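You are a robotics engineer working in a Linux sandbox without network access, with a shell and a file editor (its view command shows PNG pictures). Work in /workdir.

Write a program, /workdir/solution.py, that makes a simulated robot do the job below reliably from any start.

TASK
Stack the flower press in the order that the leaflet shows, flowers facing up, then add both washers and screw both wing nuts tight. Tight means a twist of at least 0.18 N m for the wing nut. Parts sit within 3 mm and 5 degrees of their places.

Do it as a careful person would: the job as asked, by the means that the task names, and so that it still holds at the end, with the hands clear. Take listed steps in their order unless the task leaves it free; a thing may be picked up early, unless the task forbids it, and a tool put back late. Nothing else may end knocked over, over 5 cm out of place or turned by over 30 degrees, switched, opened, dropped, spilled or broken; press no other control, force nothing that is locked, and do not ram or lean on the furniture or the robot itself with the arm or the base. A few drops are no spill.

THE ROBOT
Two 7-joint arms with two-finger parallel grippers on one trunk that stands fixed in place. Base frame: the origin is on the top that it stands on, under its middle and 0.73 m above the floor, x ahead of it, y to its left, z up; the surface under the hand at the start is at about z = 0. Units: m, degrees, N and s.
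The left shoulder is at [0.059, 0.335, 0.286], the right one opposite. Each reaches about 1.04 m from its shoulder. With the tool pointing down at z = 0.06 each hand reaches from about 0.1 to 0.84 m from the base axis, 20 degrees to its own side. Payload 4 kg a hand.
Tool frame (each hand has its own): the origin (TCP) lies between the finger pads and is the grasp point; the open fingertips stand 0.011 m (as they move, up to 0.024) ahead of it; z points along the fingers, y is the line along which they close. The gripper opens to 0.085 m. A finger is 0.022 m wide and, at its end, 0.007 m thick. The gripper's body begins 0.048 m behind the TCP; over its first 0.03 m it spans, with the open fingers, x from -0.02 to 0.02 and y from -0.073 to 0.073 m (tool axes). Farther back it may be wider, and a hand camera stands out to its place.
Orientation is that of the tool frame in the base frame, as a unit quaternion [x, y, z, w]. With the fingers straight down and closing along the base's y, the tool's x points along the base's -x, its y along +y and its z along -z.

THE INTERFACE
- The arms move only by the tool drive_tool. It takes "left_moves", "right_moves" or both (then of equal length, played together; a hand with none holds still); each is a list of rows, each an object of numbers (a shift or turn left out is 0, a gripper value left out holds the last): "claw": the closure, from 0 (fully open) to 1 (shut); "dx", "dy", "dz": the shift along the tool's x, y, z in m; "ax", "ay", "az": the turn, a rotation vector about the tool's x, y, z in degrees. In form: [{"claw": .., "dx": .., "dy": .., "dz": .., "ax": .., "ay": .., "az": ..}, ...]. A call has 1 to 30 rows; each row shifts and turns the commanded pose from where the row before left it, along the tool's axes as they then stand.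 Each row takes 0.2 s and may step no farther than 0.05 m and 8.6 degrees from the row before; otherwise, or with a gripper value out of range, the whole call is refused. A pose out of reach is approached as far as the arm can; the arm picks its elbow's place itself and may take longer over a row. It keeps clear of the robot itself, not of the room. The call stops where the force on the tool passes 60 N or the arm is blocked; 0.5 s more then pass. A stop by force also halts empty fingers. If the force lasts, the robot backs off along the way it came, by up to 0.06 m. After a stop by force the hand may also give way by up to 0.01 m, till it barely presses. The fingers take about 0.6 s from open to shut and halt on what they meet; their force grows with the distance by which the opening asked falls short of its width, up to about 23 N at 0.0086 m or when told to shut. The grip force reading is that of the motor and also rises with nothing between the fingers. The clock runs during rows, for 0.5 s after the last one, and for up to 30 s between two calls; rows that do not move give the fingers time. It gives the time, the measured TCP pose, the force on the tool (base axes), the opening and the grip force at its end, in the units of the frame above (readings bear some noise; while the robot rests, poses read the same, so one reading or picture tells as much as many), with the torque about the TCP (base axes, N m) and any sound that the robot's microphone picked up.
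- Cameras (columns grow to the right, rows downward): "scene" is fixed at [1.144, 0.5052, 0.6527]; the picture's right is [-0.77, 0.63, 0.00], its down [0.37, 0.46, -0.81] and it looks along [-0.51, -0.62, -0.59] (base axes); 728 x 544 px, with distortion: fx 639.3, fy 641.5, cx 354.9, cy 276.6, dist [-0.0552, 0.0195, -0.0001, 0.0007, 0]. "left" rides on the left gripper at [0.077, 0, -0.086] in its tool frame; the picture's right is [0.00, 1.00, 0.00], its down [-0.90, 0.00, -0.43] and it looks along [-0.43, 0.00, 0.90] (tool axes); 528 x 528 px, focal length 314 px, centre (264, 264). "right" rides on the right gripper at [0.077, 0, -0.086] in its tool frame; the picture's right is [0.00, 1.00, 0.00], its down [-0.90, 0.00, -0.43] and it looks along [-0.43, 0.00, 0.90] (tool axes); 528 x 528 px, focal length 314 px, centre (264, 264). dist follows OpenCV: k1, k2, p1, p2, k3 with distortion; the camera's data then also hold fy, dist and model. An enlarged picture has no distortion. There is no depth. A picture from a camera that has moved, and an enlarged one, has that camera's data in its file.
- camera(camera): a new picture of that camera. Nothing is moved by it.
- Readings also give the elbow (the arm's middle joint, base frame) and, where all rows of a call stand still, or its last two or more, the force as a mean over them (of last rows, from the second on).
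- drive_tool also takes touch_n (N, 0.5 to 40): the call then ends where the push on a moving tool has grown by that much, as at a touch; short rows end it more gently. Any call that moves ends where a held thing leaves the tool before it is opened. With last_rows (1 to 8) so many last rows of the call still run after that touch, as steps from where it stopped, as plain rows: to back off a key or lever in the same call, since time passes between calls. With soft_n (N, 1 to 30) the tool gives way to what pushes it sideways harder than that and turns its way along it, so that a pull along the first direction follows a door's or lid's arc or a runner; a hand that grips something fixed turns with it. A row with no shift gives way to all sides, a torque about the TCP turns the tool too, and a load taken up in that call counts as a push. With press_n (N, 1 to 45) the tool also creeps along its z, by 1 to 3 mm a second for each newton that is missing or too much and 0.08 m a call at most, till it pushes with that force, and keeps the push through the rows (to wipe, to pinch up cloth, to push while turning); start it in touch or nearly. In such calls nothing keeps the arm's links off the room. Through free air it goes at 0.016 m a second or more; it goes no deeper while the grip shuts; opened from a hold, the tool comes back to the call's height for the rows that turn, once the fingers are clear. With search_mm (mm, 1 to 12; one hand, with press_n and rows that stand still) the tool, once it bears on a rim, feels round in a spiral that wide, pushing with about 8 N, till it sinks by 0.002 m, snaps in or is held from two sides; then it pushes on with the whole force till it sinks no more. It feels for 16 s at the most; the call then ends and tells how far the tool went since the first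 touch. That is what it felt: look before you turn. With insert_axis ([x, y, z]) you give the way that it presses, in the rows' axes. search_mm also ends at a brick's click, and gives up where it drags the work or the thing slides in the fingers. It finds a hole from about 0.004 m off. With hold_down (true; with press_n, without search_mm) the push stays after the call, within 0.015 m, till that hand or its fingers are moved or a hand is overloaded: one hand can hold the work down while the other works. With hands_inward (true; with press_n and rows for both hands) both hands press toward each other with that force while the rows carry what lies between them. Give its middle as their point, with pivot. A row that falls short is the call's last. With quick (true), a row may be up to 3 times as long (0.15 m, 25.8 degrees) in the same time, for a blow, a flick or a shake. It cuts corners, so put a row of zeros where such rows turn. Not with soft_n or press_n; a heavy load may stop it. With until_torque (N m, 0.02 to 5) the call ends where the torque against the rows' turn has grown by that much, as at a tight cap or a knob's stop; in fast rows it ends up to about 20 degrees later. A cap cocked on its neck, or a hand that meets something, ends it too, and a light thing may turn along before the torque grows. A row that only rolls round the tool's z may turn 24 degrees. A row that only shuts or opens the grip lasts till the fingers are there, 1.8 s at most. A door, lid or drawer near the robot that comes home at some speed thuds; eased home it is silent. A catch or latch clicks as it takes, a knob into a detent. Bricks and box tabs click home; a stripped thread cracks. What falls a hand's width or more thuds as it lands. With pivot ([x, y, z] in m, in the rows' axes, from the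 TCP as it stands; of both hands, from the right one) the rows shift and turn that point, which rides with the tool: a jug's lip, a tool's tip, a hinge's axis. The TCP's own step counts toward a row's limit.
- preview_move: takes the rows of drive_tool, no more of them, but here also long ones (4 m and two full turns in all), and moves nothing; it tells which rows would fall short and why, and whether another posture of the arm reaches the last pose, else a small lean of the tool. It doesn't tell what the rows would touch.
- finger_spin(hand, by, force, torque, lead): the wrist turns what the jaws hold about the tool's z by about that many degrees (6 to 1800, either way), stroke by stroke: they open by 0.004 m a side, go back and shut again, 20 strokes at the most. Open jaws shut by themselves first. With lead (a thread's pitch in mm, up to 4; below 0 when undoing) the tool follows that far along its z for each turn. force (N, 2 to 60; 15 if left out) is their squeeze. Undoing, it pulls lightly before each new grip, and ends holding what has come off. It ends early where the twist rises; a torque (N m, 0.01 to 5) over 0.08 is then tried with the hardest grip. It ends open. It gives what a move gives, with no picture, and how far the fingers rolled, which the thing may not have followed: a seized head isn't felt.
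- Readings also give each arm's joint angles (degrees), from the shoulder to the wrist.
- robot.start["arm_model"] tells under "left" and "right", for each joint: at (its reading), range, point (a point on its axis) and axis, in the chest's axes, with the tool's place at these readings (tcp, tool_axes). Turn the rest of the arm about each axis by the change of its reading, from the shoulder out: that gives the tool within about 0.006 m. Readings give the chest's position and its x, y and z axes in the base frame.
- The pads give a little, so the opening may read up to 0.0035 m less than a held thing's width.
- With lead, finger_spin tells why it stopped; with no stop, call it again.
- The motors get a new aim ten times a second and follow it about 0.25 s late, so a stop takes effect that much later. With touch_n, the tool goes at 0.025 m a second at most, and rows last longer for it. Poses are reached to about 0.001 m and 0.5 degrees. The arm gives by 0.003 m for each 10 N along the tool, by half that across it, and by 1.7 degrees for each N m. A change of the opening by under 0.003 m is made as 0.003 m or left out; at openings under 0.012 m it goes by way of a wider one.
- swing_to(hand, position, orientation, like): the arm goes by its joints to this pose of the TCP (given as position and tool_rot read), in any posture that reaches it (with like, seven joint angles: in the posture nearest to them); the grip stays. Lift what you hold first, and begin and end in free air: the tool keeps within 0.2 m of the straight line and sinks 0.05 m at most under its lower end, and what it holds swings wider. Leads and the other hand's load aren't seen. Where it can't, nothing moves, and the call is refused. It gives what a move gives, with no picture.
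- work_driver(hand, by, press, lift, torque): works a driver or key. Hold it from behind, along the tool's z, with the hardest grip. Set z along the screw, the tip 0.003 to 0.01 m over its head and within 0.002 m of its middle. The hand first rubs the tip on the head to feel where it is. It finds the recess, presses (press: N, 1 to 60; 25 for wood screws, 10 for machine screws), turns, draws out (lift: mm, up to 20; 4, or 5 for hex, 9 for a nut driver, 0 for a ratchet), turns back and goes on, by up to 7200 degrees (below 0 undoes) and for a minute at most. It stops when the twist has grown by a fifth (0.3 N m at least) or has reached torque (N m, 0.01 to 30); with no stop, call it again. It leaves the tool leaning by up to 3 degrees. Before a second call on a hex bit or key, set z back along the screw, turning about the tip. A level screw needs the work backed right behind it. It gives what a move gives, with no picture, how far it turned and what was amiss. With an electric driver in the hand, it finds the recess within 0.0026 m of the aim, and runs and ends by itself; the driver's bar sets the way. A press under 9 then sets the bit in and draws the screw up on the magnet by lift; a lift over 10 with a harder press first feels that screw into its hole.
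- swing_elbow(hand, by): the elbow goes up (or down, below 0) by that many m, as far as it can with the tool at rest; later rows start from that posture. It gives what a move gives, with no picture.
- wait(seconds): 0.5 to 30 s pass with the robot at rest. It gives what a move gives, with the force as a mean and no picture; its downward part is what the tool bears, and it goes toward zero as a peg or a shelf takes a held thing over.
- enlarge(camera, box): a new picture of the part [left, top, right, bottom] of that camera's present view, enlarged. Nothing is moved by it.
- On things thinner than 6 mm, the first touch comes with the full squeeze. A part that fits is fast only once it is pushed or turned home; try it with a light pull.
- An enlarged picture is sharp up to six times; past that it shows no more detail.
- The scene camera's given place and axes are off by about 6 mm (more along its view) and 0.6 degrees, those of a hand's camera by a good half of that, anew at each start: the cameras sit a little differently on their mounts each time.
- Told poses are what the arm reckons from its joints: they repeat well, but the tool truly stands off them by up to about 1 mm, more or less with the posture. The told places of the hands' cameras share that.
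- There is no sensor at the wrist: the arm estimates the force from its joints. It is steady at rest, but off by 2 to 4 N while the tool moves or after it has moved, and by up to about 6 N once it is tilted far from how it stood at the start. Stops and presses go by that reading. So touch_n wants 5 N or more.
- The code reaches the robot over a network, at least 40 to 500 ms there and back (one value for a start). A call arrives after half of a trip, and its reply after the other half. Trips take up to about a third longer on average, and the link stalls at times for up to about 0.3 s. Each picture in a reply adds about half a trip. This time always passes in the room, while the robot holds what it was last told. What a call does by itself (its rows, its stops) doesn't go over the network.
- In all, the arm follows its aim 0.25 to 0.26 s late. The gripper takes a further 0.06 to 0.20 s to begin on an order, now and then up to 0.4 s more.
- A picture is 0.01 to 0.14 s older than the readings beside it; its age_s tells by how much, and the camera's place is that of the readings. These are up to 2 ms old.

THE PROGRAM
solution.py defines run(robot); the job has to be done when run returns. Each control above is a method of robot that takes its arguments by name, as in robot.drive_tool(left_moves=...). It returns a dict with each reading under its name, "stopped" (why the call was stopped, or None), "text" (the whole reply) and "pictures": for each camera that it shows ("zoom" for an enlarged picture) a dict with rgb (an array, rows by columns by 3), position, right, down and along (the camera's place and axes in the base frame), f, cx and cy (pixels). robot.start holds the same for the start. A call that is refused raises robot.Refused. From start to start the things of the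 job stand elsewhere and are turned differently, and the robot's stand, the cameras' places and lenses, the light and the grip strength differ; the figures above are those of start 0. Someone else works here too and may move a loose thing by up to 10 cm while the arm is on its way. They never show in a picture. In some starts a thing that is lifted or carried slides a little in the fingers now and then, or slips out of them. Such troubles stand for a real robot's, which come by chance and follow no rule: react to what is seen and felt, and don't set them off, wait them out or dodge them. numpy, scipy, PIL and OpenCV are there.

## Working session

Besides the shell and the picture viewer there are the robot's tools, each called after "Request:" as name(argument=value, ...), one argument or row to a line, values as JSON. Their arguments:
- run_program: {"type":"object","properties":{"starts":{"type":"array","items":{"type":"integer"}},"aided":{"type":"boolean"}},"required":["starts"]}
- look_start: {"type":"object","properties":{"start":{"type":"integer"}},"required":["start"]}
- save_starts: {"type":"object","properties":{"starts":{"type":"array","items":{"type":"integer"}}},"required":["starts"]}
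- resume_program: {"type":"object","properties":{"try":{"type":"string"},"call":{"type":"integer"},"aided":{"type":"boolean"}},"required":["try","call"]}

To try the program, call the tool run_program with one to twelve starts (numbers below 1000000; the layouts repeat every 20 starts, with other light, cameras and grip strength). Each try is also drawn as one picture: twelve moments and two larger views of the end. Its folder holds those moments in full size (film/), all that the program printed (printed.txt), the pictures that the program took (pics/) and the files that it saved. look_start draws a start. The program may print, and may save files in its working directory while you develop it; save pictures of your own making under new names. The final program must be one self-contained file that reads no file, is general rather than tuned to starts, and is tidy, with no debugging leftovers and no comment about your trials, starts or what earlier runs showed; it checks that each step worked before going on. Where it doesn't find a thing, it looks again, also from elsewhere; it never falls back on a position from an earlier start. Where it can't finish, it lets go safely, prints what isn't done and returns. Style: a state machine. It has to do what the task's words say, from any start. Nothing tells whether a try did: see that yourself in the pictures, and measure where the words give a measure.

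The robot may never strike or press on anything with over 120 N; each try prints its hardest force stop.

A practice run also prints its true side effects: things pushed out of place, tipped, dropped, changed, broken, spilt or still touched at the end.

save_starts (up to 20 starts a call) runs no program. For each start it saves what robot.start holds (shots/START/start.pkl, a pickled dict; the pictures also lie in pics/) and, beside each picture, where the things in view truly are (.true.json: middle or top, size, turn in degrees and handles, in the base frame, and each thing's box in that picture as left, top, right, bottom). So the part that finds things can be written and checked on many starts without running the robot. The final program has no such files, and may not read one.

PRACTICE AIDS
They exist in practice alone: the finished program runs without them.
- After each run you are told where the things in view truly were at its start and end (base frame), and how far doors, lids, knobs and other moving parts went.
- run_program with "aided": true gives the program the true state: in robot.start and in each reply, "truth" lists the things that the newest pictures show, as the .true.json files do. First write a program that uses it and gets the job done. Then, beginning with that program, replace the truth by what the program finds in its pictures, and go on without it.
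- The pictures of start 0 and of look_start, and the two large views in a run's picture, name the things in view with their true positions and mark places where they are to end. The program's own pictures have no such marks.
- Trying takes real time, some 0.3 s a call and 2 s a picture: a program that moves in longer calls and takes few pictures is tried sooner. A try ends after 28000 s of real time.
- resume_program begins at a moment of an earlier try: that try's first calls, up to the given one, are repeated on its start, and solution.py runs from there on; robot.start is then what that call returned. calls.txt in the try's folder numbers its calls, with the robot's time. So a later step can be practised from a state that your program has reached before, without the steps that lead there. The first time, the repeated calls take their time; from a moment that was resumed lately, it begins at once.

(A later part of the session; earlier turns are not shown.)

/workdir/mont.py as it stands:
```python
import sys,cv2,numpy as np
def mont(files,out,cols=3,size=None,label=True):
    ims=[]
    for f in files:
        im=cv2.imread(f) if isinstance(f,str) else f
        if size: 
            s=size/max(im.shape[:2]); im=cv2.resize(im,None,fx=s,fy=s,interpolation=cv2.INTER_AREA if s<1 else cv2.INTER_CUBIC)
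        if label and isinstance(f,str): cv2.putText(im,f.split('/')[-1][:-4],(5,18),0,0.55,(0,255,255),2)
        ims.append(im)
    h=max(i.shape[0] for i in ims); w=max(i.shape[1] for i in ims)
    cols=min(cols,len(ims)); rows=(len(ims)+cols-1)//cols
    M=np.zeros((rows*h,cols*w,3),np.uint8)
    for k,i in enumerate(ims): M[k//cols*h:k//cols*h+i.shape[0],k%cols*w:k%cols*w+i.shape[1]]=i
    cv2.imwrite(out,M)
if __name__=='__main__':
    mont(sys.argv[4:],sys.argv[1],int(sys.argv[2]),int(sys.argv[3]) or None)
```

Request:
run_program(
  starts=[118,116],
)

```text
start 118: the program ran to its end; ended at 1258 s after 814 calls; force stops 0; side effects: none; picture: runs/029_start118/film.png
truly, at the start (base frame, m): press base middle [0.511, -0.064, 0.041], turned 46.0 degrees; cardboard spacer middle [0.758, -0.119, 0.017], turned 133.0 degrees; fern blotter middle [0.316, 0.203, 0.016], turned 136.0 degrees; cardboard spacer middle [0.256, 0.143, 0.017], turned 134.0 degrees; poppy blotter middle [0.698, -0.179, 0.016], turned 133.0 degrees; cardboard spacer middle [0.638, -0.239, 0.017], turned 136.0 degrees; marigold blotter middle [0.196, 0.083, 0.016], turned 134.0 degrees; cardboard spacer middle [0.377, 0.263, 0.017], turned 133.0 degrees; lavender blotter middle [0.578, -0.299, 0.016], turned 136.0 degrees; cardboard spacer middle [0.567, 0.072, 0.017], turned 134.0 degrees; press lid middle [0.556, -0.264, 0.024], turned -49.0 degrees; washer middle [0.615, -0.071, 0.016], turned 135.0 degrees; washer middle [0.424, 0.12, 0.016], turned 135.0 degrees; wing nut middle [0.462, -0.184, 0.015], turned -62.0 degrees; wing nut middle [0.445, 0.053, 0.015], turned -10.0 degrees; flower press leaflet middle [0.218, -0.167, 0.133], turned 134.0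 degrees
truly, at the end (base frame, m): press base middle [0.527, -0.082, 0.041], turned 24.0 degrees; cardboard spacer middle [0.527, -0.083, 0.049], turned 24.0 degrees; fern blotter middle [0.527, -0.082, 0.027], turned -156.0 degrees; cardboard spacer middle [0.527, -0.083, 0.03], turned 24.0 degrees; poppy blotter middle [0.527, -0.083, 0.033], turned -156.0 degrees; cardboard spacer middle [0.527, -0.083, 0.037], turned -156.0 degrees; marigold blotter middle [0.527, -0.083, 0.04], turned -156.0 degrees; cardboard spacer middle [0.527, -0.083, 0.043], turned 24.0 degrees; lavender blotter middle [0.527, -0.082, 0.046], turned -156.0 degrees; cardboard spacer middle [0.527, -0.082, 0.024], turned 24.0 degrees; press lid middle [0.527, -0.083, 0.057], turned -156.0 degrees; washer middle [0.588, -0.055, 0.064], turned 35.0 degrees; washer middle [0.467, -0.109, 0.064], turned 89.0 degrees; wing nut middle [0.588, -0.055, 0.074], turned 136.0 degrees; wing nut middle [0.467, -0.109, 0.074], turned -124.0 degrees
 0.083  74.922 -60.686]
     bear [ -1.053   0.799 -11.603] [-3.2, 0.2, 17.7] [  0.558  -0.034   0.083  74.979 -60.885]
     bear [ -1.428   1.345 -13.001] [-1.8, -0.5, 18.4] [  0.558  -0.034   0.083  74.901 -60.921]
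     bear [ -1.739   1.716 -14.327] [-2.2, -0.2, 20.2] [  0.558  -0.034   0.083  74.912 -61.059]
     plan right [  0.469  -0.111   0.122 160.      0.   ] 0.59
     q r [6, 38, -34, 98, 26, 53, 109] swivel 22 [0.1 0.7 0.3] [0.2 0.  0.1]
> tighten_nut ('nut', 1) t 1218.1 n 791 cpu 124
     nut on bolt [-0.129  0.227 -1.453] 64.047 2.11
     plan right [ 0.468 -0.111  0.122 64.047  0.   ] -0.325
     q r [22, 33, -10, 98, 7, 49, 30] swivel 6 [ 0.5  0.2 -0.1] [ 0.  0. -0.]
     [ 468.5 -110.4   92.5] az 41 F [-1.5, -1.7, 1.9] Tz -0.11 w 13.3   holder [558.4 -34.1  82.7] [-1.9, -0.8, 19.8]
     [ 468.5 -110.3   92.6] az 36 F [-1.3, -1.8, 1.0] Tz -0.06 w 12.9   holder [558.4 -34.2  82.7] [-1.9, -0.9, 19.9]
     [ 468.4 -109.9   92.6] az 32 F [-0.4, -0.2, 0.6] Tz 0.78 w 13.3   holder [558.4 -34.1  82.7] [-1.5, -1.0, 19.8]
     [ 466.8 -107.9   92.3] az 27 F [-1.6, 2.4, 0.7] Tz 1.14 w 14.4   holder [559.  -34.5  82.7] [1.1, -1.3, 18.6]
> check_nut ('nut', 1) t 1231.2 n 800 cpu 125
     nut on bolt [-1.861  2.556 -2.66 ] 54.888 1.483
     q r [-34, 16, 12, 76, -3, 88, 36] swivel -4 [ 0.9 -1.   0.6] [ 0.   0.1 -0.2]
     plan left [ 0.526 -0.08   0.258 46.     0.   ] 0.693
     q l [35, 48, -17, 44, 13, 89, -93] swivel 16 [ 0.1 -0.6 -0.8] [-0.  -0.  -0.2]
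     press [ 0.527 -0.081  0.068] -155.328
     STEP DONE 15 job807.pkl
> revisit_press ('nut', -1) t 1244.7 n 807 cpu 127
     plan left [ 0.587 -0.054  0.122 40.     0.   ] 0.672
     q l [30, 58, -18, 50, 16, 75, -84] swivel 18 [-0.  -0.3 -0.3] [-0.   0.2  0. ]
> screw_nut ('nut', -1) t 1247.1 n 808 cpu 127
     nut on bolt [ 0.862 -0.967 -0.917] 136.081 1.723
     eased 291.409 {1: 210.21587066914603, -1: 290.68929661174195}
     STEP DONE 16 job809.pkl
> revisit_press ('nut', 1) t 1247.1 n 809 cpu 128
     plan left [ 0.468 -0.11   0.122 20.     0.   ] 0.695
     q l [36, 51, -23, 66, 20, 67, -80] swivel 20 [-0.1  0.6  0. ] [ 0.1  0.4 -0.2]
> screw_nut ('nut', 1) t 1249.4 n 810 cpu 128
     nut on bolt [-0.586  1.17  -0.905] 55.637 1.594
     eased 210.965 {1: 210.21587066914603, -1: 290.68929661174195}
     STEP DONE 17 job811.pkl
> finish  t 1249.4 n 811 cpu 129
     q l [-37, 16, 8, 76, -2, 88, -65] swivel -2 [ 1.  -0.4  1.1] [-0.1 -0.2 -0.2]
The press is stacked and both wing nuts are tight.

start 116: the program ran to its end; ended at 740 s after 419 calls; force stops 0; side effects: none; picture: runs/029_start116/film.png
truly, at the start (base frame, m): press base middle [0.407, 0.053, 0.041], turned 135.0 degrees; cardboard spacer middle [0.688, -0.048, 0.017], turned 133.0 degrees; fern blotter middle [0.246, 0.274, 0.016], turned 136.0 degrees; cardboard spacer middle [0.186, 0.214, 0.017], turned 134.0 degrees; poppy blotter middle [0.628, -0.108, 0.016], turned 133.0 degrees; cardboard spacer middle [0.569, -0.17, 0.017], turned 136.0 degrees; marigold blotter middle [0.126, 0.154, 0.016], turned 134.0 degrees; cardboard spacer middle [0.306, 0.334, 0.017], turned 133.0 degrees; lavender blotter middle [0.507, -0.228, 0.016], turned 136.0 degrees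; cardboard spacer middle [0.497, 0.143, 0.017], turned 134.0 degrees; press lid middle [0.551, -0.019, 0.02], turned -127.0 degrees; washer middle [0.354, 0.191, 0.016], turned 135.0 degrees; wing nut middle [0.391, -0.025, 0.015], turned 169.0 degrees; wing nut middle [0.403, 0.132, 0.015], turned -41.0 degrees; blue project board middle [0.407, 0.053, 0.008], turned 135.0 degrees; flower press leaflet middle [0.264, -0.212, 0.133], turned 135.0 degrees
truly, at the end (base frame, m): press base middle [0.409, 0.05, 0.041], turned 135.0 degrees; cardboard spacer middle [0.409, 0.049, 0.043], turned 135.0 degrees; fern blotter middle [0.409, 0.05, 0.027], turned 135.0 degrees; cardboard spacer middle [0.41, 0.05, 0.03], turned 135.0 degrees; poppy blotter middle [0.409, 0.05, 0.033], turned 135.0 degrees; cardboard spacer middle [0.41, 0.05, 0.037], turned 135.0 degrees; marigold blotter middle [0.41, 0.049, 0.04], turned 135.0 degrees; cardboard spacer middle [0.409, 0.049, 0.049], turned 135.0 degrees; lavender blotter middle [0.41, 0.05, 0.046], turned 135.0 degrees; cardboard spacer middle [0.409, 0.05, 0.024], turned 135.0 degrees; press lid middle [0.41, 0.049, 0.057], turned 135.0 degrees; washer middle [0.552, -0.005, 0.016], turned 45.0 degrees; washer middle [0.363, 0.097, 0.064], turned 137.0 degrees; wing nut middle [0.396, -0.028, 0.015], turned 168.0 degrees; wing nut middle [0.408, 0.128, 0.015], turned -40.0 degrees; yellow t-shirt middle [0.613, -0.444, 0.033], its own corners (two of the hem, then the upper outer ends) [[0.567, -0.466, 0.001], [0.617, -0.423, 0.001], [0.66, -0.372, 0.001], [0.594, -0.517, 0.001]], the middle of its top edge [0.641, -0.411, 0.04], 18% lying open
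53 -74.     12.   ] 0.46
     q l [16, 53, -46, 46, 30, 81, 27] swivel 40 [-0.2  0.4  0.4] [ 0.1 -0.1  0.2]
     stock washer 553,-4,15.0 y0 t0 s0.73
> take_washer ('washer', -1) t 688.5 n 390 cpu 60
     plan left [  0.553  -0.004   0.116 350.      0.   ] -1.448
     q l [21, 52, -28, 68, 24, 66, -40] swivel 24 [-0.6  0.9  0.4] [-0.3  0.1 -0.2]
     stock washer 553,-4,15.0 y0 t0 s0.81
     washer [ 0.553 -0.004  0.015] 0.496 [ 0.551 -0.003  0.01 ] 7.634 0.822
     plan left [  0.551  -0.003   0.116 230.      0.   ] -1.211
     q l [11, 59, -54, 67, 46, 74, 68] swivel 46 [0.1 0.1 0.4] [-0.   0.1 -0.1]
     grasp l p [548.8  -2.2  32.9] [-131.3   -0.1] err [-1.6  1.1  1.5] F [-4.1, 3.6, 5.0] w 0.0108  
Setback: the fingers missed the washer.
> recover ('washer', -1) t 703.5 n 400 cpu 61
> revisit_press ('washer', -1) t 706.5 n 402 cpu 61
     plan left [  0.482   0.007   0.116 180.      0.   ] 1.136
     q l [6, 58, -64, 83, 53, 72, 104] swivel 52 [-0.5 -0.5 -0.4] [ 0.3 -0.2  0.3]
> check_washer ('washer', -1) t 708.8 n 403 cpu 61
     bolt [ 2.444 -3.383]
     washer on the lid [ 3.789 -3.84 ] 0.128
> search ('washer', -1) t 708.8 n 404 cpu 61
     plan left [  0.549  -0.002   0.258 196.      0.   ] 0.924
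     q l [12, 53, -63, 53, 46, 94, 106] swivel 52 [ 0.1 -0.3  0.1] [ 0.   0.4 -0.1]
     stock 
> take_washer ('washer', -1) t 711.0 n 406 cpu 61
     plan left [  0.551  -0.003   0.116 210.      0.   ] -1.158
     q l [10, 61, -58, 67, 49, 76, 87] swivel 50 [-0.8 -0.3 -0.3] [0.  0.1 0.2]
     stock 
> search ('washer', -1) t 713.6 n 408 cpu 61
     plan left [  0.551  -0.003   0.258 196.      0.   ] 0.924
     q l [12, 53, -63, 53, 46, 94, 106] swivel 54 [ 0.3 -0.1 -0.5] [ 0.2 -0.2 -0.3]
     stock 
     plan left [  0.505   0.144   0.258 196.      0.   ] 0.928
     q l [-14, 43, -72, 81, 41, 84, 108] swivel 48 [-0.  -0.  -0.5] [ 0.4 -0.3  0.1]
     stock 
     plan right [  0.3     0.306   0.253 106.     12.   ] 0.413
     q l [-77, 25, -55, 74, 20, 91, 75] swivel 28 [-0.  -0.2 -0.4] [-0.1  0.2 -0.1]
     q r [50, 57, -58, 42, 42, 84, 21] swivel 52 [-0.   0.2  1.1] [-0.  -0.1  0.1]
     stock 
     plan right [ 0.689 -0.106  0.253 46.    12.   ] 0.343
     q r [0, 53, -52, 49, 37, 80, 11] swivel 44 [-0.5  0.1 -0.8] [-0.2 -0.1 -0.2]
     stock 
Setback: no washer is in sight.
> finish ('washer', -1) t 733.5 n 417 cpu 63
     q r [-70, 22, -42, 74, 14, 90, 10] swivel 20 [-0.6  1.2 -0.2] [ 0.1 -0.  -0.1]
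Not done: add washer, tighten nut 1, tighten nut 2
```

```bash
cd /workdir; cat > lg.sh <<'E'
#!/bin/sh
cut -c1-170 runs/$1*/printed.txt | grep -v "^     q " | grep -v "stroke \[" | grep -v "holder \[" | grep -v "^     bear" | grep -v "^     stop"
E
chmod +x lg.sh; ls runs; ./lg.sh 029_start116 | grep -n "STEP DONE\|Setback"; ./lg.sh 029_start116 | awk '/STEP DONE 10/{f=1} f' | head -150
```

```text
002_start0
003_start0
005_start0
006_start0
006_start1
007_start1
008_start1
009_start1
009_start10
009_start8
010_start1
011_start1
012_start1
013_start1
014_start1
015_start1
016_start1
017_start1
018_start1
019_start1
020_start1
021_start1
022_start1
023_start6
024_start6
025_start2
025_start6
026_start2
027_start2
028_start106
029_start116
029_start118
35:     STEP DONE 1 job68.pkl
52:     STEP DONE 2 job93.pkl
66:     STEP DONE 3 job115.pkl
83:     STEP DONE 4 job137.pkl
97:     STEP DONE 5 job157.pkl
111:     STEP DONE 6 job177.pkl
128:     STEP DONE 7 job202.pkl
142:     STEP DONE 8 job224.pkl
156:     STEP DONE 9 job248.pkl
162:Setback: the fingers missed the lid.
185:     STEP DONE 10 job281.pkl
204:     STEP DONE 11 job311.pkl
237:Setback: no washer is in sight.
264:Setback: no washer is in sight.
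277:Setback: the washer is not where it was seen.
298:Setback: no washer is in sight.
314:Setback: the fingers missed the washer.
336:Setback: no washer is in sight.
     STEP DONE 10 job281.pkl
> search ('washer', 1) t 465.3 n 281 cpu 47
     plan left [   0.415    0.05     0.258 -134.       0.   ] 0.678
     stock washer 353,193,15.0 y0 t0 s0.82
> take_washer ('washer', 1) t 468.9 n 283 cpu 48
     plan right [  0.35    0.19    0.116 220.    -10.   ] 1.17
     stock washer 355,191,15.0 y0 t0 s0.99
     washer [0.355 0.191 0.015] 0.933 [0.354 0.191 0.017] 0.05 1.0
     plan right [  0.351   0.188   0.116 220.    -10.   ] 1.459
     grasp r p [350.6 187.3  35.4] [-139.7  -10.1] err [-0.8 -0.   0.1] F [-1.1, -0.6, 4.5] w 0.018  
> thread_washer ('washer', 1) t 513.1 n 298 cpu 49
     plan right [   0.378    0.114    0.118 -139.72    -9.982] 0.7
     bolt [-0.406 -0.084]
     in hand [0.4 0.5 0.5] [-0.3 -0.1 -0. ] 1.0
     entered r p [356.6  95.9  89. ] [-139.6  -10.3] err [-0.8  0.3 -0.9] F [-0.7, 0.4, 1.8] w 0.018  
     in hand [0.7 0.  0.7] [-0.1  0.5  0. ] 0.902
> check_washer ('washer', 1) t 525.4 n 310 cpu 49
     bolt [ 0.02 -0.07]
     washer on the lid [-0.587 -0.45 ] 1.18
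     STEP DONE 11 job311.pkl
> search ('washer', -1) t 525.4 n 311 cpu 49
     plan right [   0.257    0.203    0.258 -134.       0.   ] 0.696
     stock 
     plan right [ 0.573 -0.103  0.258 46.     0.   ] 0.655
     stock washer 553,-4,15.0 y0 t0 s0.85
> take_washer ('washer', -1) t 534.3 n 315 cpu 50
     plan left [ 0.553 -0.004  0.116 50.     0.   ] -1.458
     stock washer 553,-4,15.0 y0 t0 s0.50
     washer [ 0.553 -0.003  0.015] 0.322 [ 0.549 -0.009 -0.002] 2.987 0.433
> search ('washer', -1) t 543.8 n 319 cpu 50
     plan left [ 0.415  0.05   0.258 46.     0.   ] 0.699
     stock 
     plan right [ 0.257  0.203  0.258 46.     0.   ] 0.623
     stock 
     plan right [ 0.573 -0.103  0.258 46.     0.   ] 0.7
     stock 
> take_plate ('washer', -1) t 565.7 n 327 cpu 51
     plan left [ 0.552 -0.019  0.116 52.323  0.   ] -0.823
     stock washer 553,-4,15.0 y0 t0 s0.61
> take_washer ('washer', -1) t 576.4 n 330 cpu 53
     plan left [ 0.553 -0.004  0.116 50.     0.   ] -1.62
     stock washer 553,-4,15.0 y0 t0 s0.51
     washer [ 0.553 -0.003  0.015] 0.313 [ 0.551 -0.007  0.005] 2.63 0.444
> search ('washer', -1) t 579.3 n 333 cpu 53
     plan left [ 0.554 -0.02   0.258 46.     0.   ] 0.699
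     stock 
     plan left [ 0.415  0.05   0.258 46.     0.   ] 0.7
     stock 
     plan right [ 0.257  0.203  0.258 46.     0.   ] 0.623
     stock 
     plan right [ 0.573 -0.103  0.258 46.     0.   ] 0.7
     stock 
Setback: no washer is in sight.
> recover ('washer', -1) t 600.2 n 342 cpu 54
> revisit_press ('washer', -1) t 602.0 n 343 cpu 54
     plan left [  0.468   0.03    0.116 240.      0.   ] 0.792
> check_washer ('washer', -1) t 614.0 n 345 cpu 55
     bolt [ 0.455 -0.157]
     washer on the lid [3.024 2.593] 0.145
> search ('washer', -1) t 614.0 n 346 cpu 55
     plan left [   0.585   -0.052    0.253 -104.      12.   ] 0.577
     stock washer 553,-4,15.0 y0 t0 s0.69
> take_washer ('washer', -1) t 616.4 n 348 cpu 55
     plan left [  0.553  -0.004   0.116 230.      0.   ] -1.468
     stock 
> search ('washer', -1) t 619.6 n 350 cpu 55
     plan left [   0.553   -0.004    0.258 -134.       0.   ] 0.871
     stock washer 553,-3,15.0 y0 t0 s0.52
> take_washer ('washer', -1) t 622.6 n 352 cpu 56
     plan left [  0.553  -0.003   0.116 230.      0.   ] -1.512
     stock washer 553,-4,15.0 y0 t0 s0.51
     washer [ 0.552 -0.004  0.015] 0.352 [ 0.556 -0.     0.002] 2.588 0.422
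> search ('washer', -1) t 625.1 n 355 cpu 56
     plan left [   0.505    0.144    0.258 -134.       0.   ] 0.872
     stock 
     plan left [   0.311    0.458    0.235 -104.      25.   ] 0.402
     stock 
     plan right [ 0.689 -0.106  0.253 46.    12.   ] 0.291
     stock 
Setback: no washer is in sight.
> recover ('washer', -1) t 644.0 n 363 cpu 57
> revisit_press ('washer', -1) t 645.8 n 364 cpu 57
     plan left [ 0.43  -0.008  0.116 30.     0.   ] 1.253
> check_washer ('washer', -1) t 655.4 n 366 cpu 57
     bolt [-0.574  0.181]
     washer on the lid [ 3.9   -3.769] 0.12
> search ('washer', -1) t 655.4 n 367 cpu 57
     plan left [ 0.588 -0.136  0.235 16.    25.   ] 0.914
     stock washer 554,-6,15.0 y0 t0 s0.75
> take_washer ('washer', -1) t 658.9 n 369 cpu 58
     plan left [ 0.554 -0.006  0.116 80.     0.   ] 1.855
     stock 
Setback: the washer is not where it was seen.
> recover ('washer', -1) t 662.4 n 371 cpu 58
> revisit_press ('washer', -1) t 664.9 n 372 cpu 58
     plan left [ 0.454 -0.022  0.116 90.     0.   ] 1.769
> check_washer ('washer', -1) t 666.4 n 373 cpu 58
     bolt [-0.048 -0.184]
     washer on the lid [ 3.846 -3.005] 0.175
> search ('washer', -1) t 666.4 n 374 cpu 58
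     plan left [ 0.554 -0.006  0.258 46.     0.   ] 1.701
     stock washer 554,-4,15.0 y0 t0 s0.68
> take_washer ('washer', -1) t 669.0 n 376 cpu 58
     plan left [ 0.554 -0.004  0.116 50.     0.   ] -0.449
     stock washer 553,-4,15.0 y0 t0 s0.53
     washer [ 0.553 -0.003  0.015] 0.319 [ 0.55  -0.008  0.004] 2.33 0.433
> search ('washer', -1) t 671.5 n 379 cpu 59
     plan left [ 0.505  0.144  0.258 46.     0.   ] 1.711
     stock 
     plan left [ 0.26   0.253  0.235 76.    25.   ] 0.904
     stock 
     plan left [ 0.624 -0.098  0.235 16.    25.   ] 1.332
     stock 
Setback: no washer is in sight.
> recover ('washer', -1) t 681.5 n 385 cpu 60
> revisit_press ('washer', -1) t 683.2 n 386 cpu 60
     plan left [  0.44    0.03    0.116 300.      0.   ] 0.999
> check_washer ('washer', -1) t 686.1 n 387 cpu 60
     bolt [0.673 0.722]
     washer on the lid [-2.542  2.927] 0.147
> search ('washer', -1) t 686.1 n 388 cpu 60
     plan left [  0.61   -0.048   0.253 -74.     12.   ] 0.46
     stock washer 553,-4,15.0 y0 t0 s0.73
> take_washer ('washer', -1) t 688.5 n 390 cpu 60
     plan left [  0.553  -0.004   0.116 350.      0.   ] -1.448
     stock washer 553,-4,15.0 y0 t0 s0.81
     washer [ 0.553 -0.004  0.015] 0.496 [ 0.551 -0.003  0.01 ] 7.634 0.822
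     plan left [  0.551  -0.003   0.116 230.      0.   ] -1.211
     grasp l p [548.8  -2.2  32.9] [-131.3   -0.1] err [-1.6  1.1  1.5] F [-4.1, 3.6, 5.0] w 0.0108  
Setback: the fingers missed the washer.
> recover ('washer', -1) t 703.5 n 400 cpu 61
> revisit_press ('washer', -1) t 706.5 n 402 cpu 61
     plan left [  0.482   0.007   0.116 180.      0.   ] 1.136
> check_washer ('washer', -1) t 708.8 n 403 cpu 61
     bolt [ 2.444 -3.383]
     washer on the lid [ 3.789 -3.84 ] 0.128
> search ('washer', -1) t 708.8 n 404 cpu 61
     plan left [  0.549  -0.002   0.258 196.      0.   ] 0.924
     stock 
> take_washer ('washer', -1) t 711.0 n 406 cpu 61
     plan left [  0.551  -0.003   0.116 210.      0.   ] -1.158
     stock 
> search ('washer', -1) t 713.6 n 408 cpu 61
     plan left [  0.551  -0.003   0.258 196.      0.   ] 0.924
     stock 
     plan left [  0.505   0.144   0.258 196.      0.   ] 0.928
     stock 
     plan right [  0.3     0.306   0.253 106.     12.   ] 0.413
     stock 
     plan right [ 0.689 -0.106  0.253 46.    12.   ] 0.343
```

View /workdir/runs/029_start116/film.png

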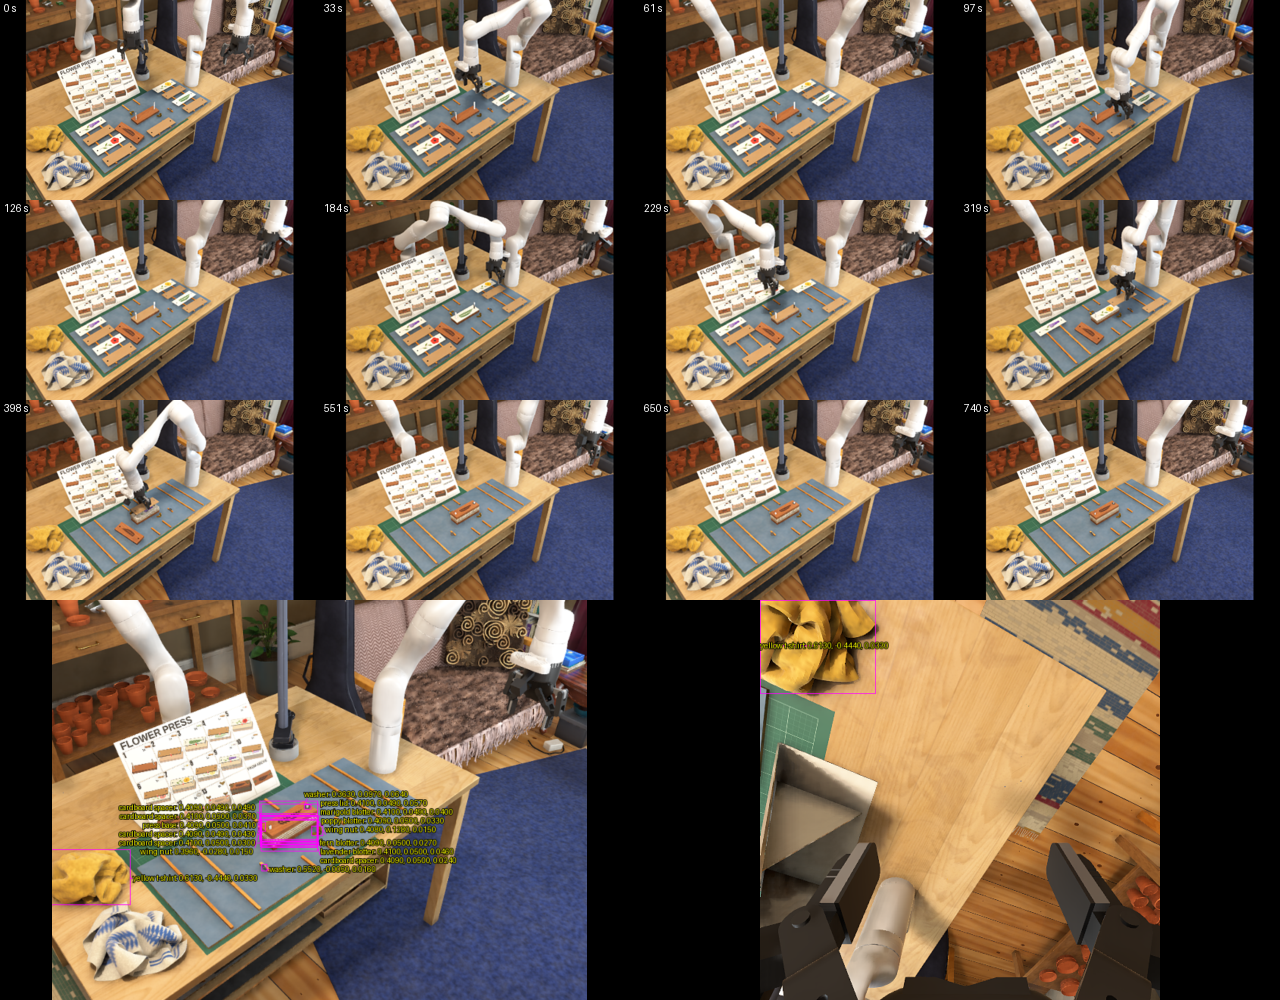

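```bash
cd /workdir && ./lg.sh 029_start116 | sed -n 156,186p; ls runs/029_start116/pics | awk -F_ '$1>=248' | grep png | tr '\n' ' '; P=runs/029_start116/pics; python3 mont.py v/a.png 4 400 $P/31[3-9]*.png $P/33[0-3]*.png $P/39[0-4]*.png
```

```text
     STEP DONE 9 job248.pkl
> take_plate ('lid', 0) t 405.7 n 248 cpu 35
     plan left [ 0.551 -0.019  0.116 52.806  0.   ] 0.676
     stock lid 554,-20,27.8 y-128 t12 s1.92
     grip [ 0.552 -0.019  0.038 52.323  0.   ] 5 0.0
     grasp l p [555.2 -20.4  44.7] [52.6  0. ] err [ 3.1 -1.9  6.6] F [-0.3, 0.0, 6.4] w 0.0  
Setback: the fingers missed the lid.
> recover ('lid', 0) t 416.1 n 253 cpu 37
> revisit_press ('lid', 0) t 418.8 n 255 cpu 37
     plan left [  0.375   0.085   0.164 314.969   0.   ] 0.718
> check_stack ('lid', 0) t 422.0 n 256 cpu 37
     top lid spacer 0.0 [ -0.8   0.3 -12.3] [-0.1 -0.2 -0. ] 0.92
     top spacer spacer 0.0 [-1.2  0.3  0.2] [ 0.1 -0.4 -0. ] 0.922
> search ('lid', 0) t 422.0 n 257 cpu 37
     plan left [   0.555   -0.02     0.258 -134.       0.   ] 0.702
     stock lid 578,-39,21.1 y-131 t0 s1.97 | spacer 673,184,-14.4 y47 t13 s1.35
> take_plate ('lid', 0) t 425.6 n 259 cpu 43
     plan left [ 0.578 -0.039  0.116 48.673  0.   ] 0.604
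     stock lid 578,-39,20.7 y-131 t0 s1.90
     grip [ 0.578 -0.039  0.031 48.688  0.   ] 0 0.0
     grasp l p [579.4 -39.2  33.3] [48.8  0.1] err [ 1.  -0.3  2.6] F [0.0, -0.8, 6.0] w 0.0552  
> thread_plate ('lid', 0) t 448.3 n 265 cpu 47
     plan left [  0.425   0.135   0.174 -44.946   0.109] 0.719
     bolts [ 0.241 -0.245] 132.174 134.969
     in hand [-0.3  0.6 -0.5] [-0.1  0.2  0.5] 1.0
     entered [ 0.1 -0.1  0.1] [ 0.5 -0.1 -0. ] 1.0
     down l p [407.6  52.   78.9] [-45.4  -0.1] err [ 0.3 -0.4 -0.3] F [0.8, -0.5, -0.9] w 0.0552  
> check_stack ('lid', 0) t 465.3 n 280 cpu 47
     top lid lid 0.0 [-0.4  0.2 -0.8] [-0.4 -0.  -0.1] 0.944
     STEP DONE 10 job281.pkl
> search ('washer', 1) t 465.3 n 281 cpu 47
248_zoom.png 249_zoom.png 250_zoom.png 257_right.png 261_right.png 266_left.png 272_left.png 273_zoom.png 274_zoom.png 275_zoom.png 276_zoom.png 283_left.png 287_left.png 289_left.png 297_left.png 299_left.png 301_left.png 308_left.png 309_zoom.png 310_zoom.png 311_zoom.png 318_left.png 322_left.png 325_left.png 329_right.png 330_zoom.png 343_zoom.png 350_zoom.png 355_zoom.png 357_right.png 359_right.png 362_left.png 363_zoom.png 365_left.png 370_right.png 372_right.png 375_left.png 377_left.png 378_zoom.png 381_left.png 383_left.png 386_right.png 388_right.png 393_zoom.png 395_left.png 397_left.png 399_left.png 401_left.png 402_zoom.png 404_left.png 406_left.png 410_right.png 415_zoom.png 417_left.png 419_left.png 422_zoom.png 424_left.png 426_left.png 427_zoom.png 429_left.png 431_left.png 433_left.png 437_zoom.png 439_left.png 441_left.png 442_zoom.png 453_zoom.png 455_left.png 457_left.png 459_left.png 461_left.png 465_right.png 467_right.png 
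```

View /workdir/v/a.png

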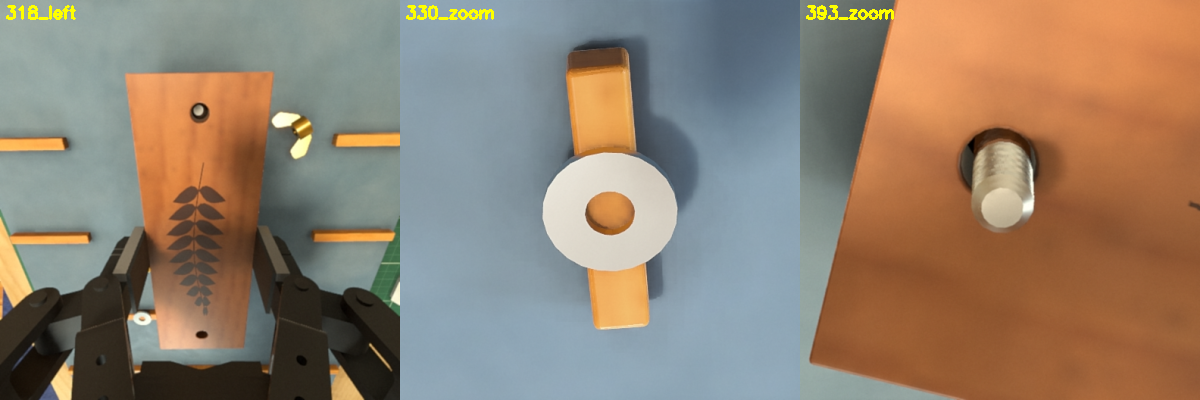

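```bash
cd /workdir && P=runs/029_start116/pics; python3 mont.py v/a.png 4 400 $P/297_left.png $P/287_left.png $P/362_left.png $P/363_zoom.png $P/378_zoom.png $P/402_zoom.png $P/427_zoom.png $P/441_left.png $P/442_zoom.png $P/455_left.png $P/457_left.png $P/359_right.png
```

```text
(no output)
```

View /workdir/v/a.png

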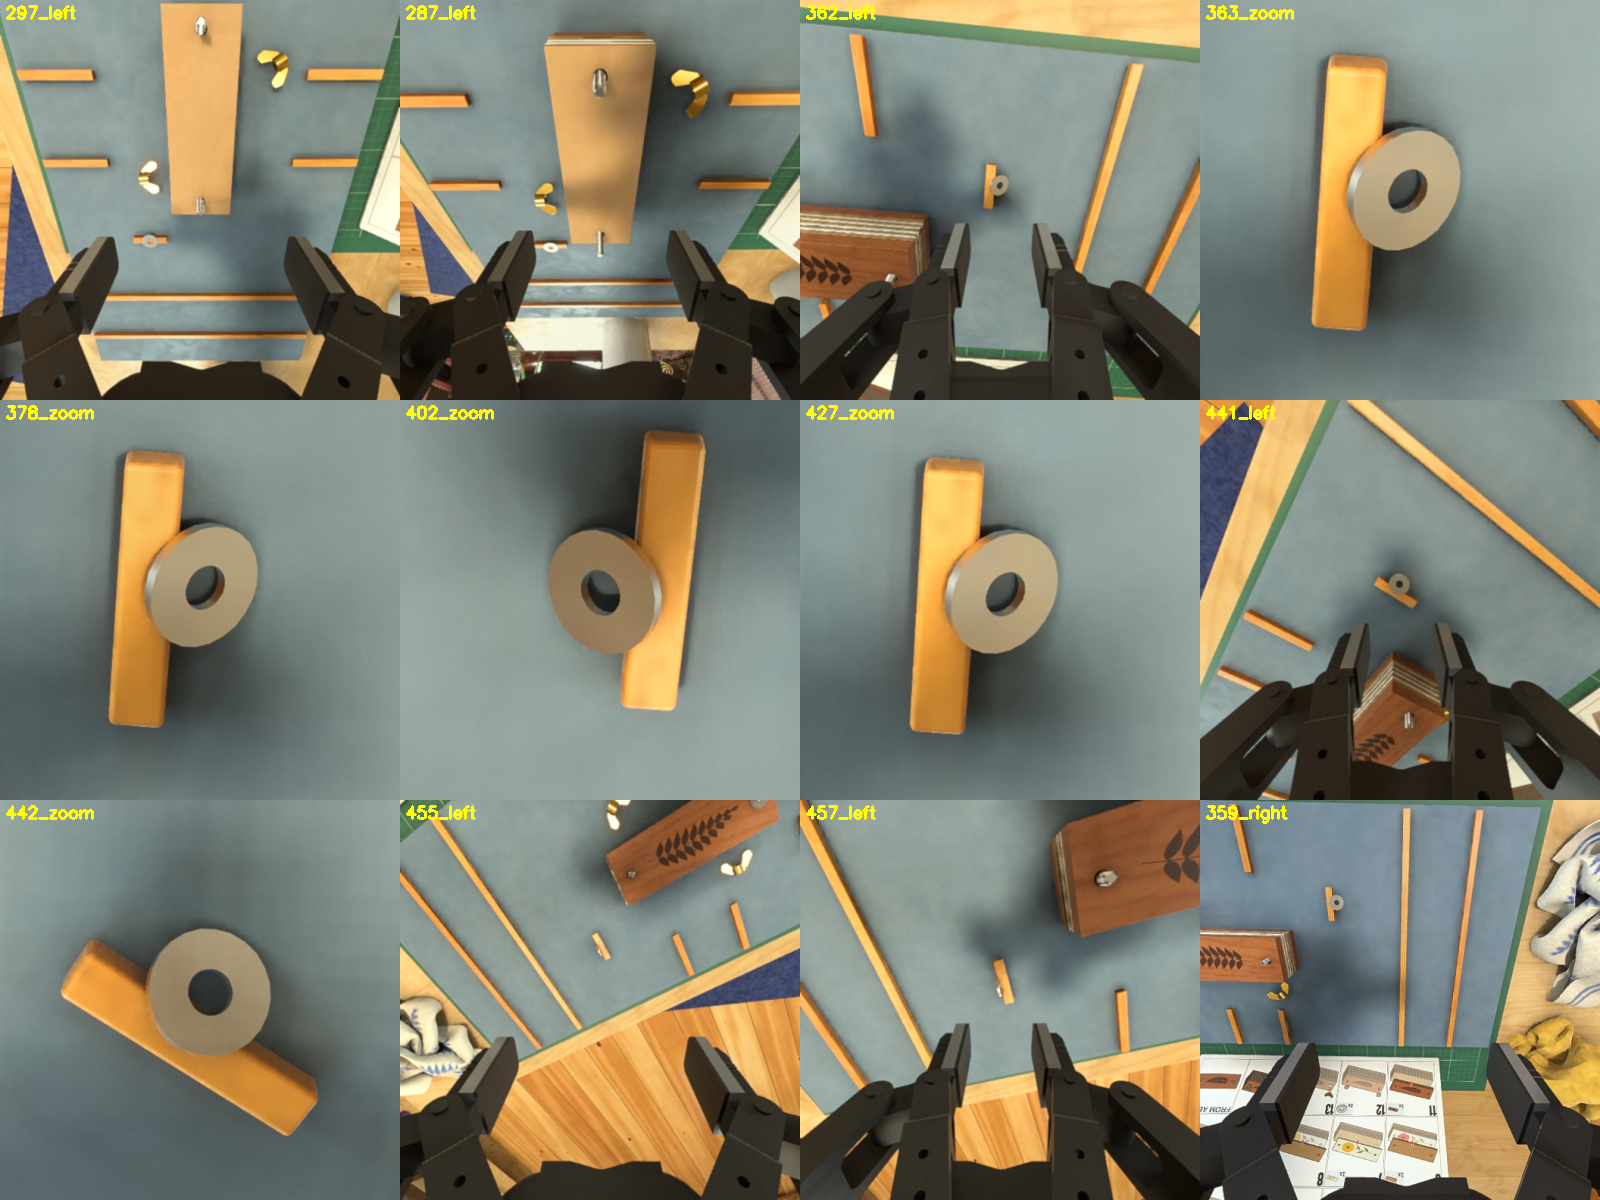

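```bash
cd /workdir && ./lg.sh 029_start118 | grep -n "STEP DONE\|Setback\|SOUND"; ./lg.sh 029_start118 | awk '/STEP DONE 12/{f=1} f' | grep -v "plan " | head -170
```

```text
35:     STEP DONE 1 job66.pkl
49:Setback: the fern did not go over the bolts.
59:     STEP DONE 2 job102.pkl
73:     STEP DONE 3 job122.pkl
90:     STEP DONE 4 job145.pkl
104:     STEP DONE 5 job167.pkl
118:     STEP DONE 6 job189.pkl
132:     STEP DONE 7 job211.pkl
161:Setback: the lavender did not go over the bolts.
168:Setback: the lavender did not go over the bolts.
178:     STEP DONE 8 job278.pkl
198:     STEP DONE 9 job303.pkl
212:     STEP DONE 10 job326.pkl
231:     STEP DONE 11 job351.pkl
244:Setback: the washer did not go over the bolt.
252:Setback: the washer did not go over the bolt.
263:     STEP DONE 12 job394.pkl
309:Setback: the fingers did not come down on the lid.
346:     STEP DONE 13 job582.pkl
429:     STEP DONE 14 job778.pkl
446:     STEP DONE 15 job807.pkl
452:     STEP DONE 16 job809.pkl
458:     STEP DONE 17 job811.pkl
     STEP DONE 12 job394.pkl
> search ('nut', 1) t 519.3 n 394 cpu 50
     stock nut 455,55,15.2 y-22 t119 s0.54
> take_nut ('nut', 1) t 522.7 n 396 cpu 54
     stock nut 454,57,15.2 y-30 t119 s0.61
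     nut [0.454 0.056 0.013] -19.425 90.775 0.281 1.0
> stand_nut ('nut', 1) t 539.9 n 405 cpu 60
     wedged r p [455.5  60.9  38.6] [71.   0.4] err [-0.   0.2  1.3] F [-2.3, 0.4, 2.7] w 0.0129  
> take_nut ('nut', 1) t 547.7 n 411 cpu 60
     stock nut 459,73,17.0 y56 t0 s0.42
     nut [0.46  0.073 0.017] 48.794 1.167 0.017 0.91
> lift_nut ('nut', 1) t 558.4 n 418 cpu 65
     grasp r p [459.2  73.   35.1] [48.9  0. ] err [-0.8 -0.   0.6] F [-1.6, 0.0, 0.5] w 0.0137  
> start_nut ('nut', 1) t 561.1 n 420 cpu 65
     bolt [-3.237  1.971]
     in hand [-0.9  1.7 -0.3] [ 1.1  0.6 -0.4] 1.0
     nut on the bolt [-0.455 -0.147 -2.801]
     started r p [ 465.1 -112.6   97.5] [-29.5   0. ] err [0.2 2.  3.2] F [-0.9, 4.2, 4.4] w 0.0137  
> screw_nut ('nut', 1) t 577.9 n 429 cpu 65
     nut on bolt [0.109 0.019 5.381] 151.727 0.319
     eased 286.495 {}
> screw_nut ('nut', 1) t 625.8 n 446 cpu 67
     nut on bolt [-1.396 -0.112  4.502] 172.863 1.017
     eased 307.631 {}
> screw_nut ('nut', 1) t 663.6 n 461 cpu 68
     nut on bolt [ 1.519 -0.957  1.646] 13.505 0.944
     eased 148.273 {}
> screw_nut ('nut', 1) t 675.3 n 467 cpu 69
     nut on bolt [2.967 0.65  1.426] 34.272 0.836
     eased 169.04 {}
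> screw_nut ('nut', 1) t 689.2 n 473 cpu 70
     nut on bolt [-0.585  0.9    0.603] 80.022 0.948
     eased 214.79 {}
> hold_press ('nut', 1) t 689.2 n 474 cpu 71
     touch l p [528.1 -11.9  79.1] [ 89.7 -59.9] err [-1.  -0.4  0.3] F [-1.6, -0.9, -0.3] w 0.0  
Setback: the fingers did not come down on the lid.
> recover ('nut', 1) t 708.3 n 486 cpu 72
> locate_press ('nut', 1) t 710.4 n 488 cpu 72
     press [ 0.527 -0.083  0.064] -149.843
     stock nut 457,-182,14.7 y-62 t90 s0.64
> revisit_press ('nut', 1) t 717.1 n 490 cpu 78
> screw_nut ('nut', 1) t 735.8 n 493 cpu 78
     nut on bolt [-0.362  1.394  1.095] 80.711 2.1
     eased 230.554 {}
> hold_press ('nut', 1) t 735.8 n 494 cpu 79
     touch l p [548.7 -30.8  85.4] [ 90. -60.] err [0. 0. 0.] F [-1.2, -1.3, -0.9] w 0.0 stopped in row 1 (left hand): the force on the tool changed by as much as was ask
> tighten_nut ('nut', 1) t 758.1 n 505 cpu 81
     nut on bolt [-0.251 -0.342  0.987] 80.19 1.646
> tighten_nut ('nut', 1) t 775.9 n 517 cpu 82
     nut on bolt [-0.136 -0.902  0.241] 82.832 0.431
> tighten_nut ('nut', 1) t 793.6 n 529 cpu 83
     nut on bolt [-0.782 -0.081 -0.386] 84.297 0.195
> tighten_nut ('nut', 1) t 808.0 n 541 cpu 84
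     nut on bolt [-0.301  0.051 -0.903] 85.483 0.13
> tighten_nut ('nut', 1) t 823.5 n 553 cpu 85
     nut on bolt [-0.605 -1.201 -2.885] 88.642 0.448
> tighten_nut ('nut', 1) t 838.8 n 565 cpu 86
     nut on bolt [-0.272 -0.163 -3.044] 91.411 0.733
> check_nut ('nut', 1) t 849.5 n 575 cpu 87
     nut on bolt [-1.486  2.709 -2.021] 58.678 1.343
     press [ 0.525 -0.085  0.064] -151.616
     STEP DONE 13 job582.pkl
> take_nut ('nut', -1) t 864.2 n 582 cpu 89
     stock nut 456,-183,15.2 y-62 t119 s0.73
     nut [ 0.457 -0.182  0.015] -63.629 119.016 0.064 0.936
> shift_nut ('nut', -1) t 876.6 n 591 cpu 93
     grasp l p [ 457.  -181.5   32. ] [-138.8    0.1] err [ 0.1 -0.1 -0.1] F [-0.4, -2.3, 1.7] w 0.0333  
> put_down ('nut', -1) t 880.6 n 593 cpu 93
     put down l p [ 507.2 -202.9   31.8] [-94.1   0.2] err [0. 0. 0.] F [-0.1, -1.3, 1.7] w 0.0333 stopped in row 1 (left hand): the force on the tool changed by as much 
> take_nut ('nut', -1) t 888.1 n 598 cpu 93
     stock nut 508,-201,17.0 y160 t0 s0.66
     nut [ 0.507 -0.202  0.014] -17.481 121.339 0.012 0.942
> stand_nut ('nut', -1) t 907.1 n 608 cpu 97
     wedged r p [ 508.7 -197.5   37.3] [72.9 -0. ] err [0.7 0.3 0.5] F [-1.4, 0.1, -2.1] w 0.0337  
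> take_nut ('nut', -1) t 913.7 n 614 cpu 97
     stock nut 505,-200,15.2 y-22 t119 s0.67
     nut [ 0.505 -0.199  0.013] -18.2 91.034 0.284 0.981
> stand_nut ('nut', -1) t 924.8 n 621 cpu 102
     wedged r p [ 506.8 -194.5   38.4] [72.2 -0.1] err [0.1 0.5 1.1] F [-3.0, 1.1, 4.4] w 0.0129  
> take_nut ('nut', -1) t 933.2 n 627 cpu 102
     stock nut 512,-186,17.0 y72 t0 s0.38
     nut [ 0.511 -0.186  0.017] 46.704 1.682 0.02 0.909
> lift_nut ('nut', -1) t 944.7 n 635 cpu 107
     grasp r p [ 510.9 -185.7   34.4] [46.8 -0.2] err [ 0.1  0.  -0.6] F [-1.7, -0.5, 3.1] w 0.0137  
> start_nut ('nut', -1) t 947.4 n 637 cpu 107
     bolt [-1.023  1.999]
     in hand [-0.9  1.2 -0.5] [ 0.7  0.6 -0.4] 1.0
     nut on the bolt [-0.798  0.403 -2.492]
     started r p [582.3 -50.7  97.2] [-39.9  -0. ] err [1.5 1.  3.3] F [0.6, -1.9, 3.5] w 0.0137  
> screw_nut ('nut', -1) t 966.1 n 648 cpu 108
     nut on bolt [0.192 0.715 4.932] 138.481 0.801
     eased 290.097 {1: 210.29337892005736}
> screw_nut ('nut', -1) t 1005.2 n 663 cpu 109
     nut on bolt [-0.033  0.613  4.357] 158.219 0.699
     eased 309.834 {1: 210.29337892005736}
> screw_nut ('nut', -1) t 1043.2 n 678 cpu 110
     nut on bolt [0.205 0.094 1.646] 178.746 0.354
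     eased 330.362 {1: 210.29337892005736}
> screw_nut ('nut', -1) t 1056.1 n 684 cpu 110
     nut on bolt [0.586 0.286 1.348] 1.323 0.558
     eased 152.938 {1: 210.29337892005736}
> screw_nut ('nut', -1) t 1067.5 n 690 cpu 111
     nut on bolt [0.261 0.134 0.87 ] 2.877 0.653
     eased 154.493 {1: 210.29337892005736}
> hold_press ('nut', -1) t 1067.5 n 691 cpu 112
     touch r p [469.5 -79.5  84.9] [165. -55.] err [0. 0. 0.] F [-3.5, 0.3, 0.6] w 0.0 stopped in row 1 (right hand): the force on the tool changed by as much as was aske
> tighten_nut ('nut', -1) t 1082.7 n 700 cpu 113
     nut on bolt [1.232 0.261 0.549] 3.453 1.734
> tighten_nut ('nut', -1) t 1102.0 n 712 cpu 115
     nut on bolt [ 1.361 -0.405  0.135] 3.634 0.268
> tighten_nut ('nut', -1) t 1117.5 n 724 cpu 116
     nut on bolt [ 0.311  0.626 -0.541] 4.307 0.237
> tighten_nut ('nut', -1) t 1132.9 n 736 cpu 117
     nut on bolt [-0.161  0.568 -1.726] 5.844 0.984
> tighten_nut ('nut', -1) t 1147.8 n 748 cpu 118
     nut on bolt [-0.359  0.424 -2.188] 8.195 1.034
> tighten_nut ('nut', -1) t 1163.0 n 760 cpu 119
     nut on bolt [-0.755 -0.208 -3.851] 11.231 1.193
> check_nut ('nut', -1) t 1175.4 n 771 cpu 120
     nut on bolt [ 1.604 -4.119 -3.221] 136.552 1.657
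     press [ 0.527 -0.081  0.067] -154.137
     STEP DONE 14 job778.pkl
> revisit_press ('nut', 1) t 1193.8 n 778 cpu 122
> screw_nut ('nut', 1) t 1198.0 n 779 cpu 122
     nut on bolt [ 0.415 -1.527 -0.366] 63.894 1.942
     eased 218.031 {1: 210.29337892005736, -1: 290.68929661174195}
> hold_press ('nut', 1) t 1198.0 n 780 cpu 123
     touch l p [558.2 -34.4  83.3] [ 75. -60.] err [0. 0. 0.] F [-0.8, -1.7, 0.4] w 0.0 stopped in row 1 (left hand): the force on the tool changed by as much as was aske
> tighten_nut ('nut', 1) t 1218.1 n 791 cpu 124
     nut on bolt [-0.129  0.227 -1.453] 64.047 2.11
> check_nut ('nut', 1) t 1231.2 n 800 cpu 125
     nut on bolt [-1.861  2.556 -2.66 ] 54.888 1.483
     press [ 0.527 -0.081  0.068] -155.328
     STEP DONE 15 job807.pkl
> revisit_press ('nut', -1) t 1244.7 n 807 cpu 127
> screw_nut ('nut', -1) t 1247.1 n 808 cpu 127
     nut on bolt [ 0.862 -0.967 -0.917] 136.081 1.723
     eased 291.409 {1: 210.21587066914603, -1: 290.68929661174195}
     STEP DONE 16 job809.pkl
> revisit_press ('nut', 1) t 1247.1 n 809 cpu 128
> screw_nut ('nut', 1) t 1249.4 n 810 cpu 128
     nut on bolt [-0.586  1.17  -0.905] 55.637 1.594
     eased 210.965 {1: 210.21587066914603, -1: 290.68929661174195}
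     STEP DONE 17 job811.pkl
> finish  t 1249.4 n 811 cpu 129
The press is stacked and both wing nuts are tight.
```

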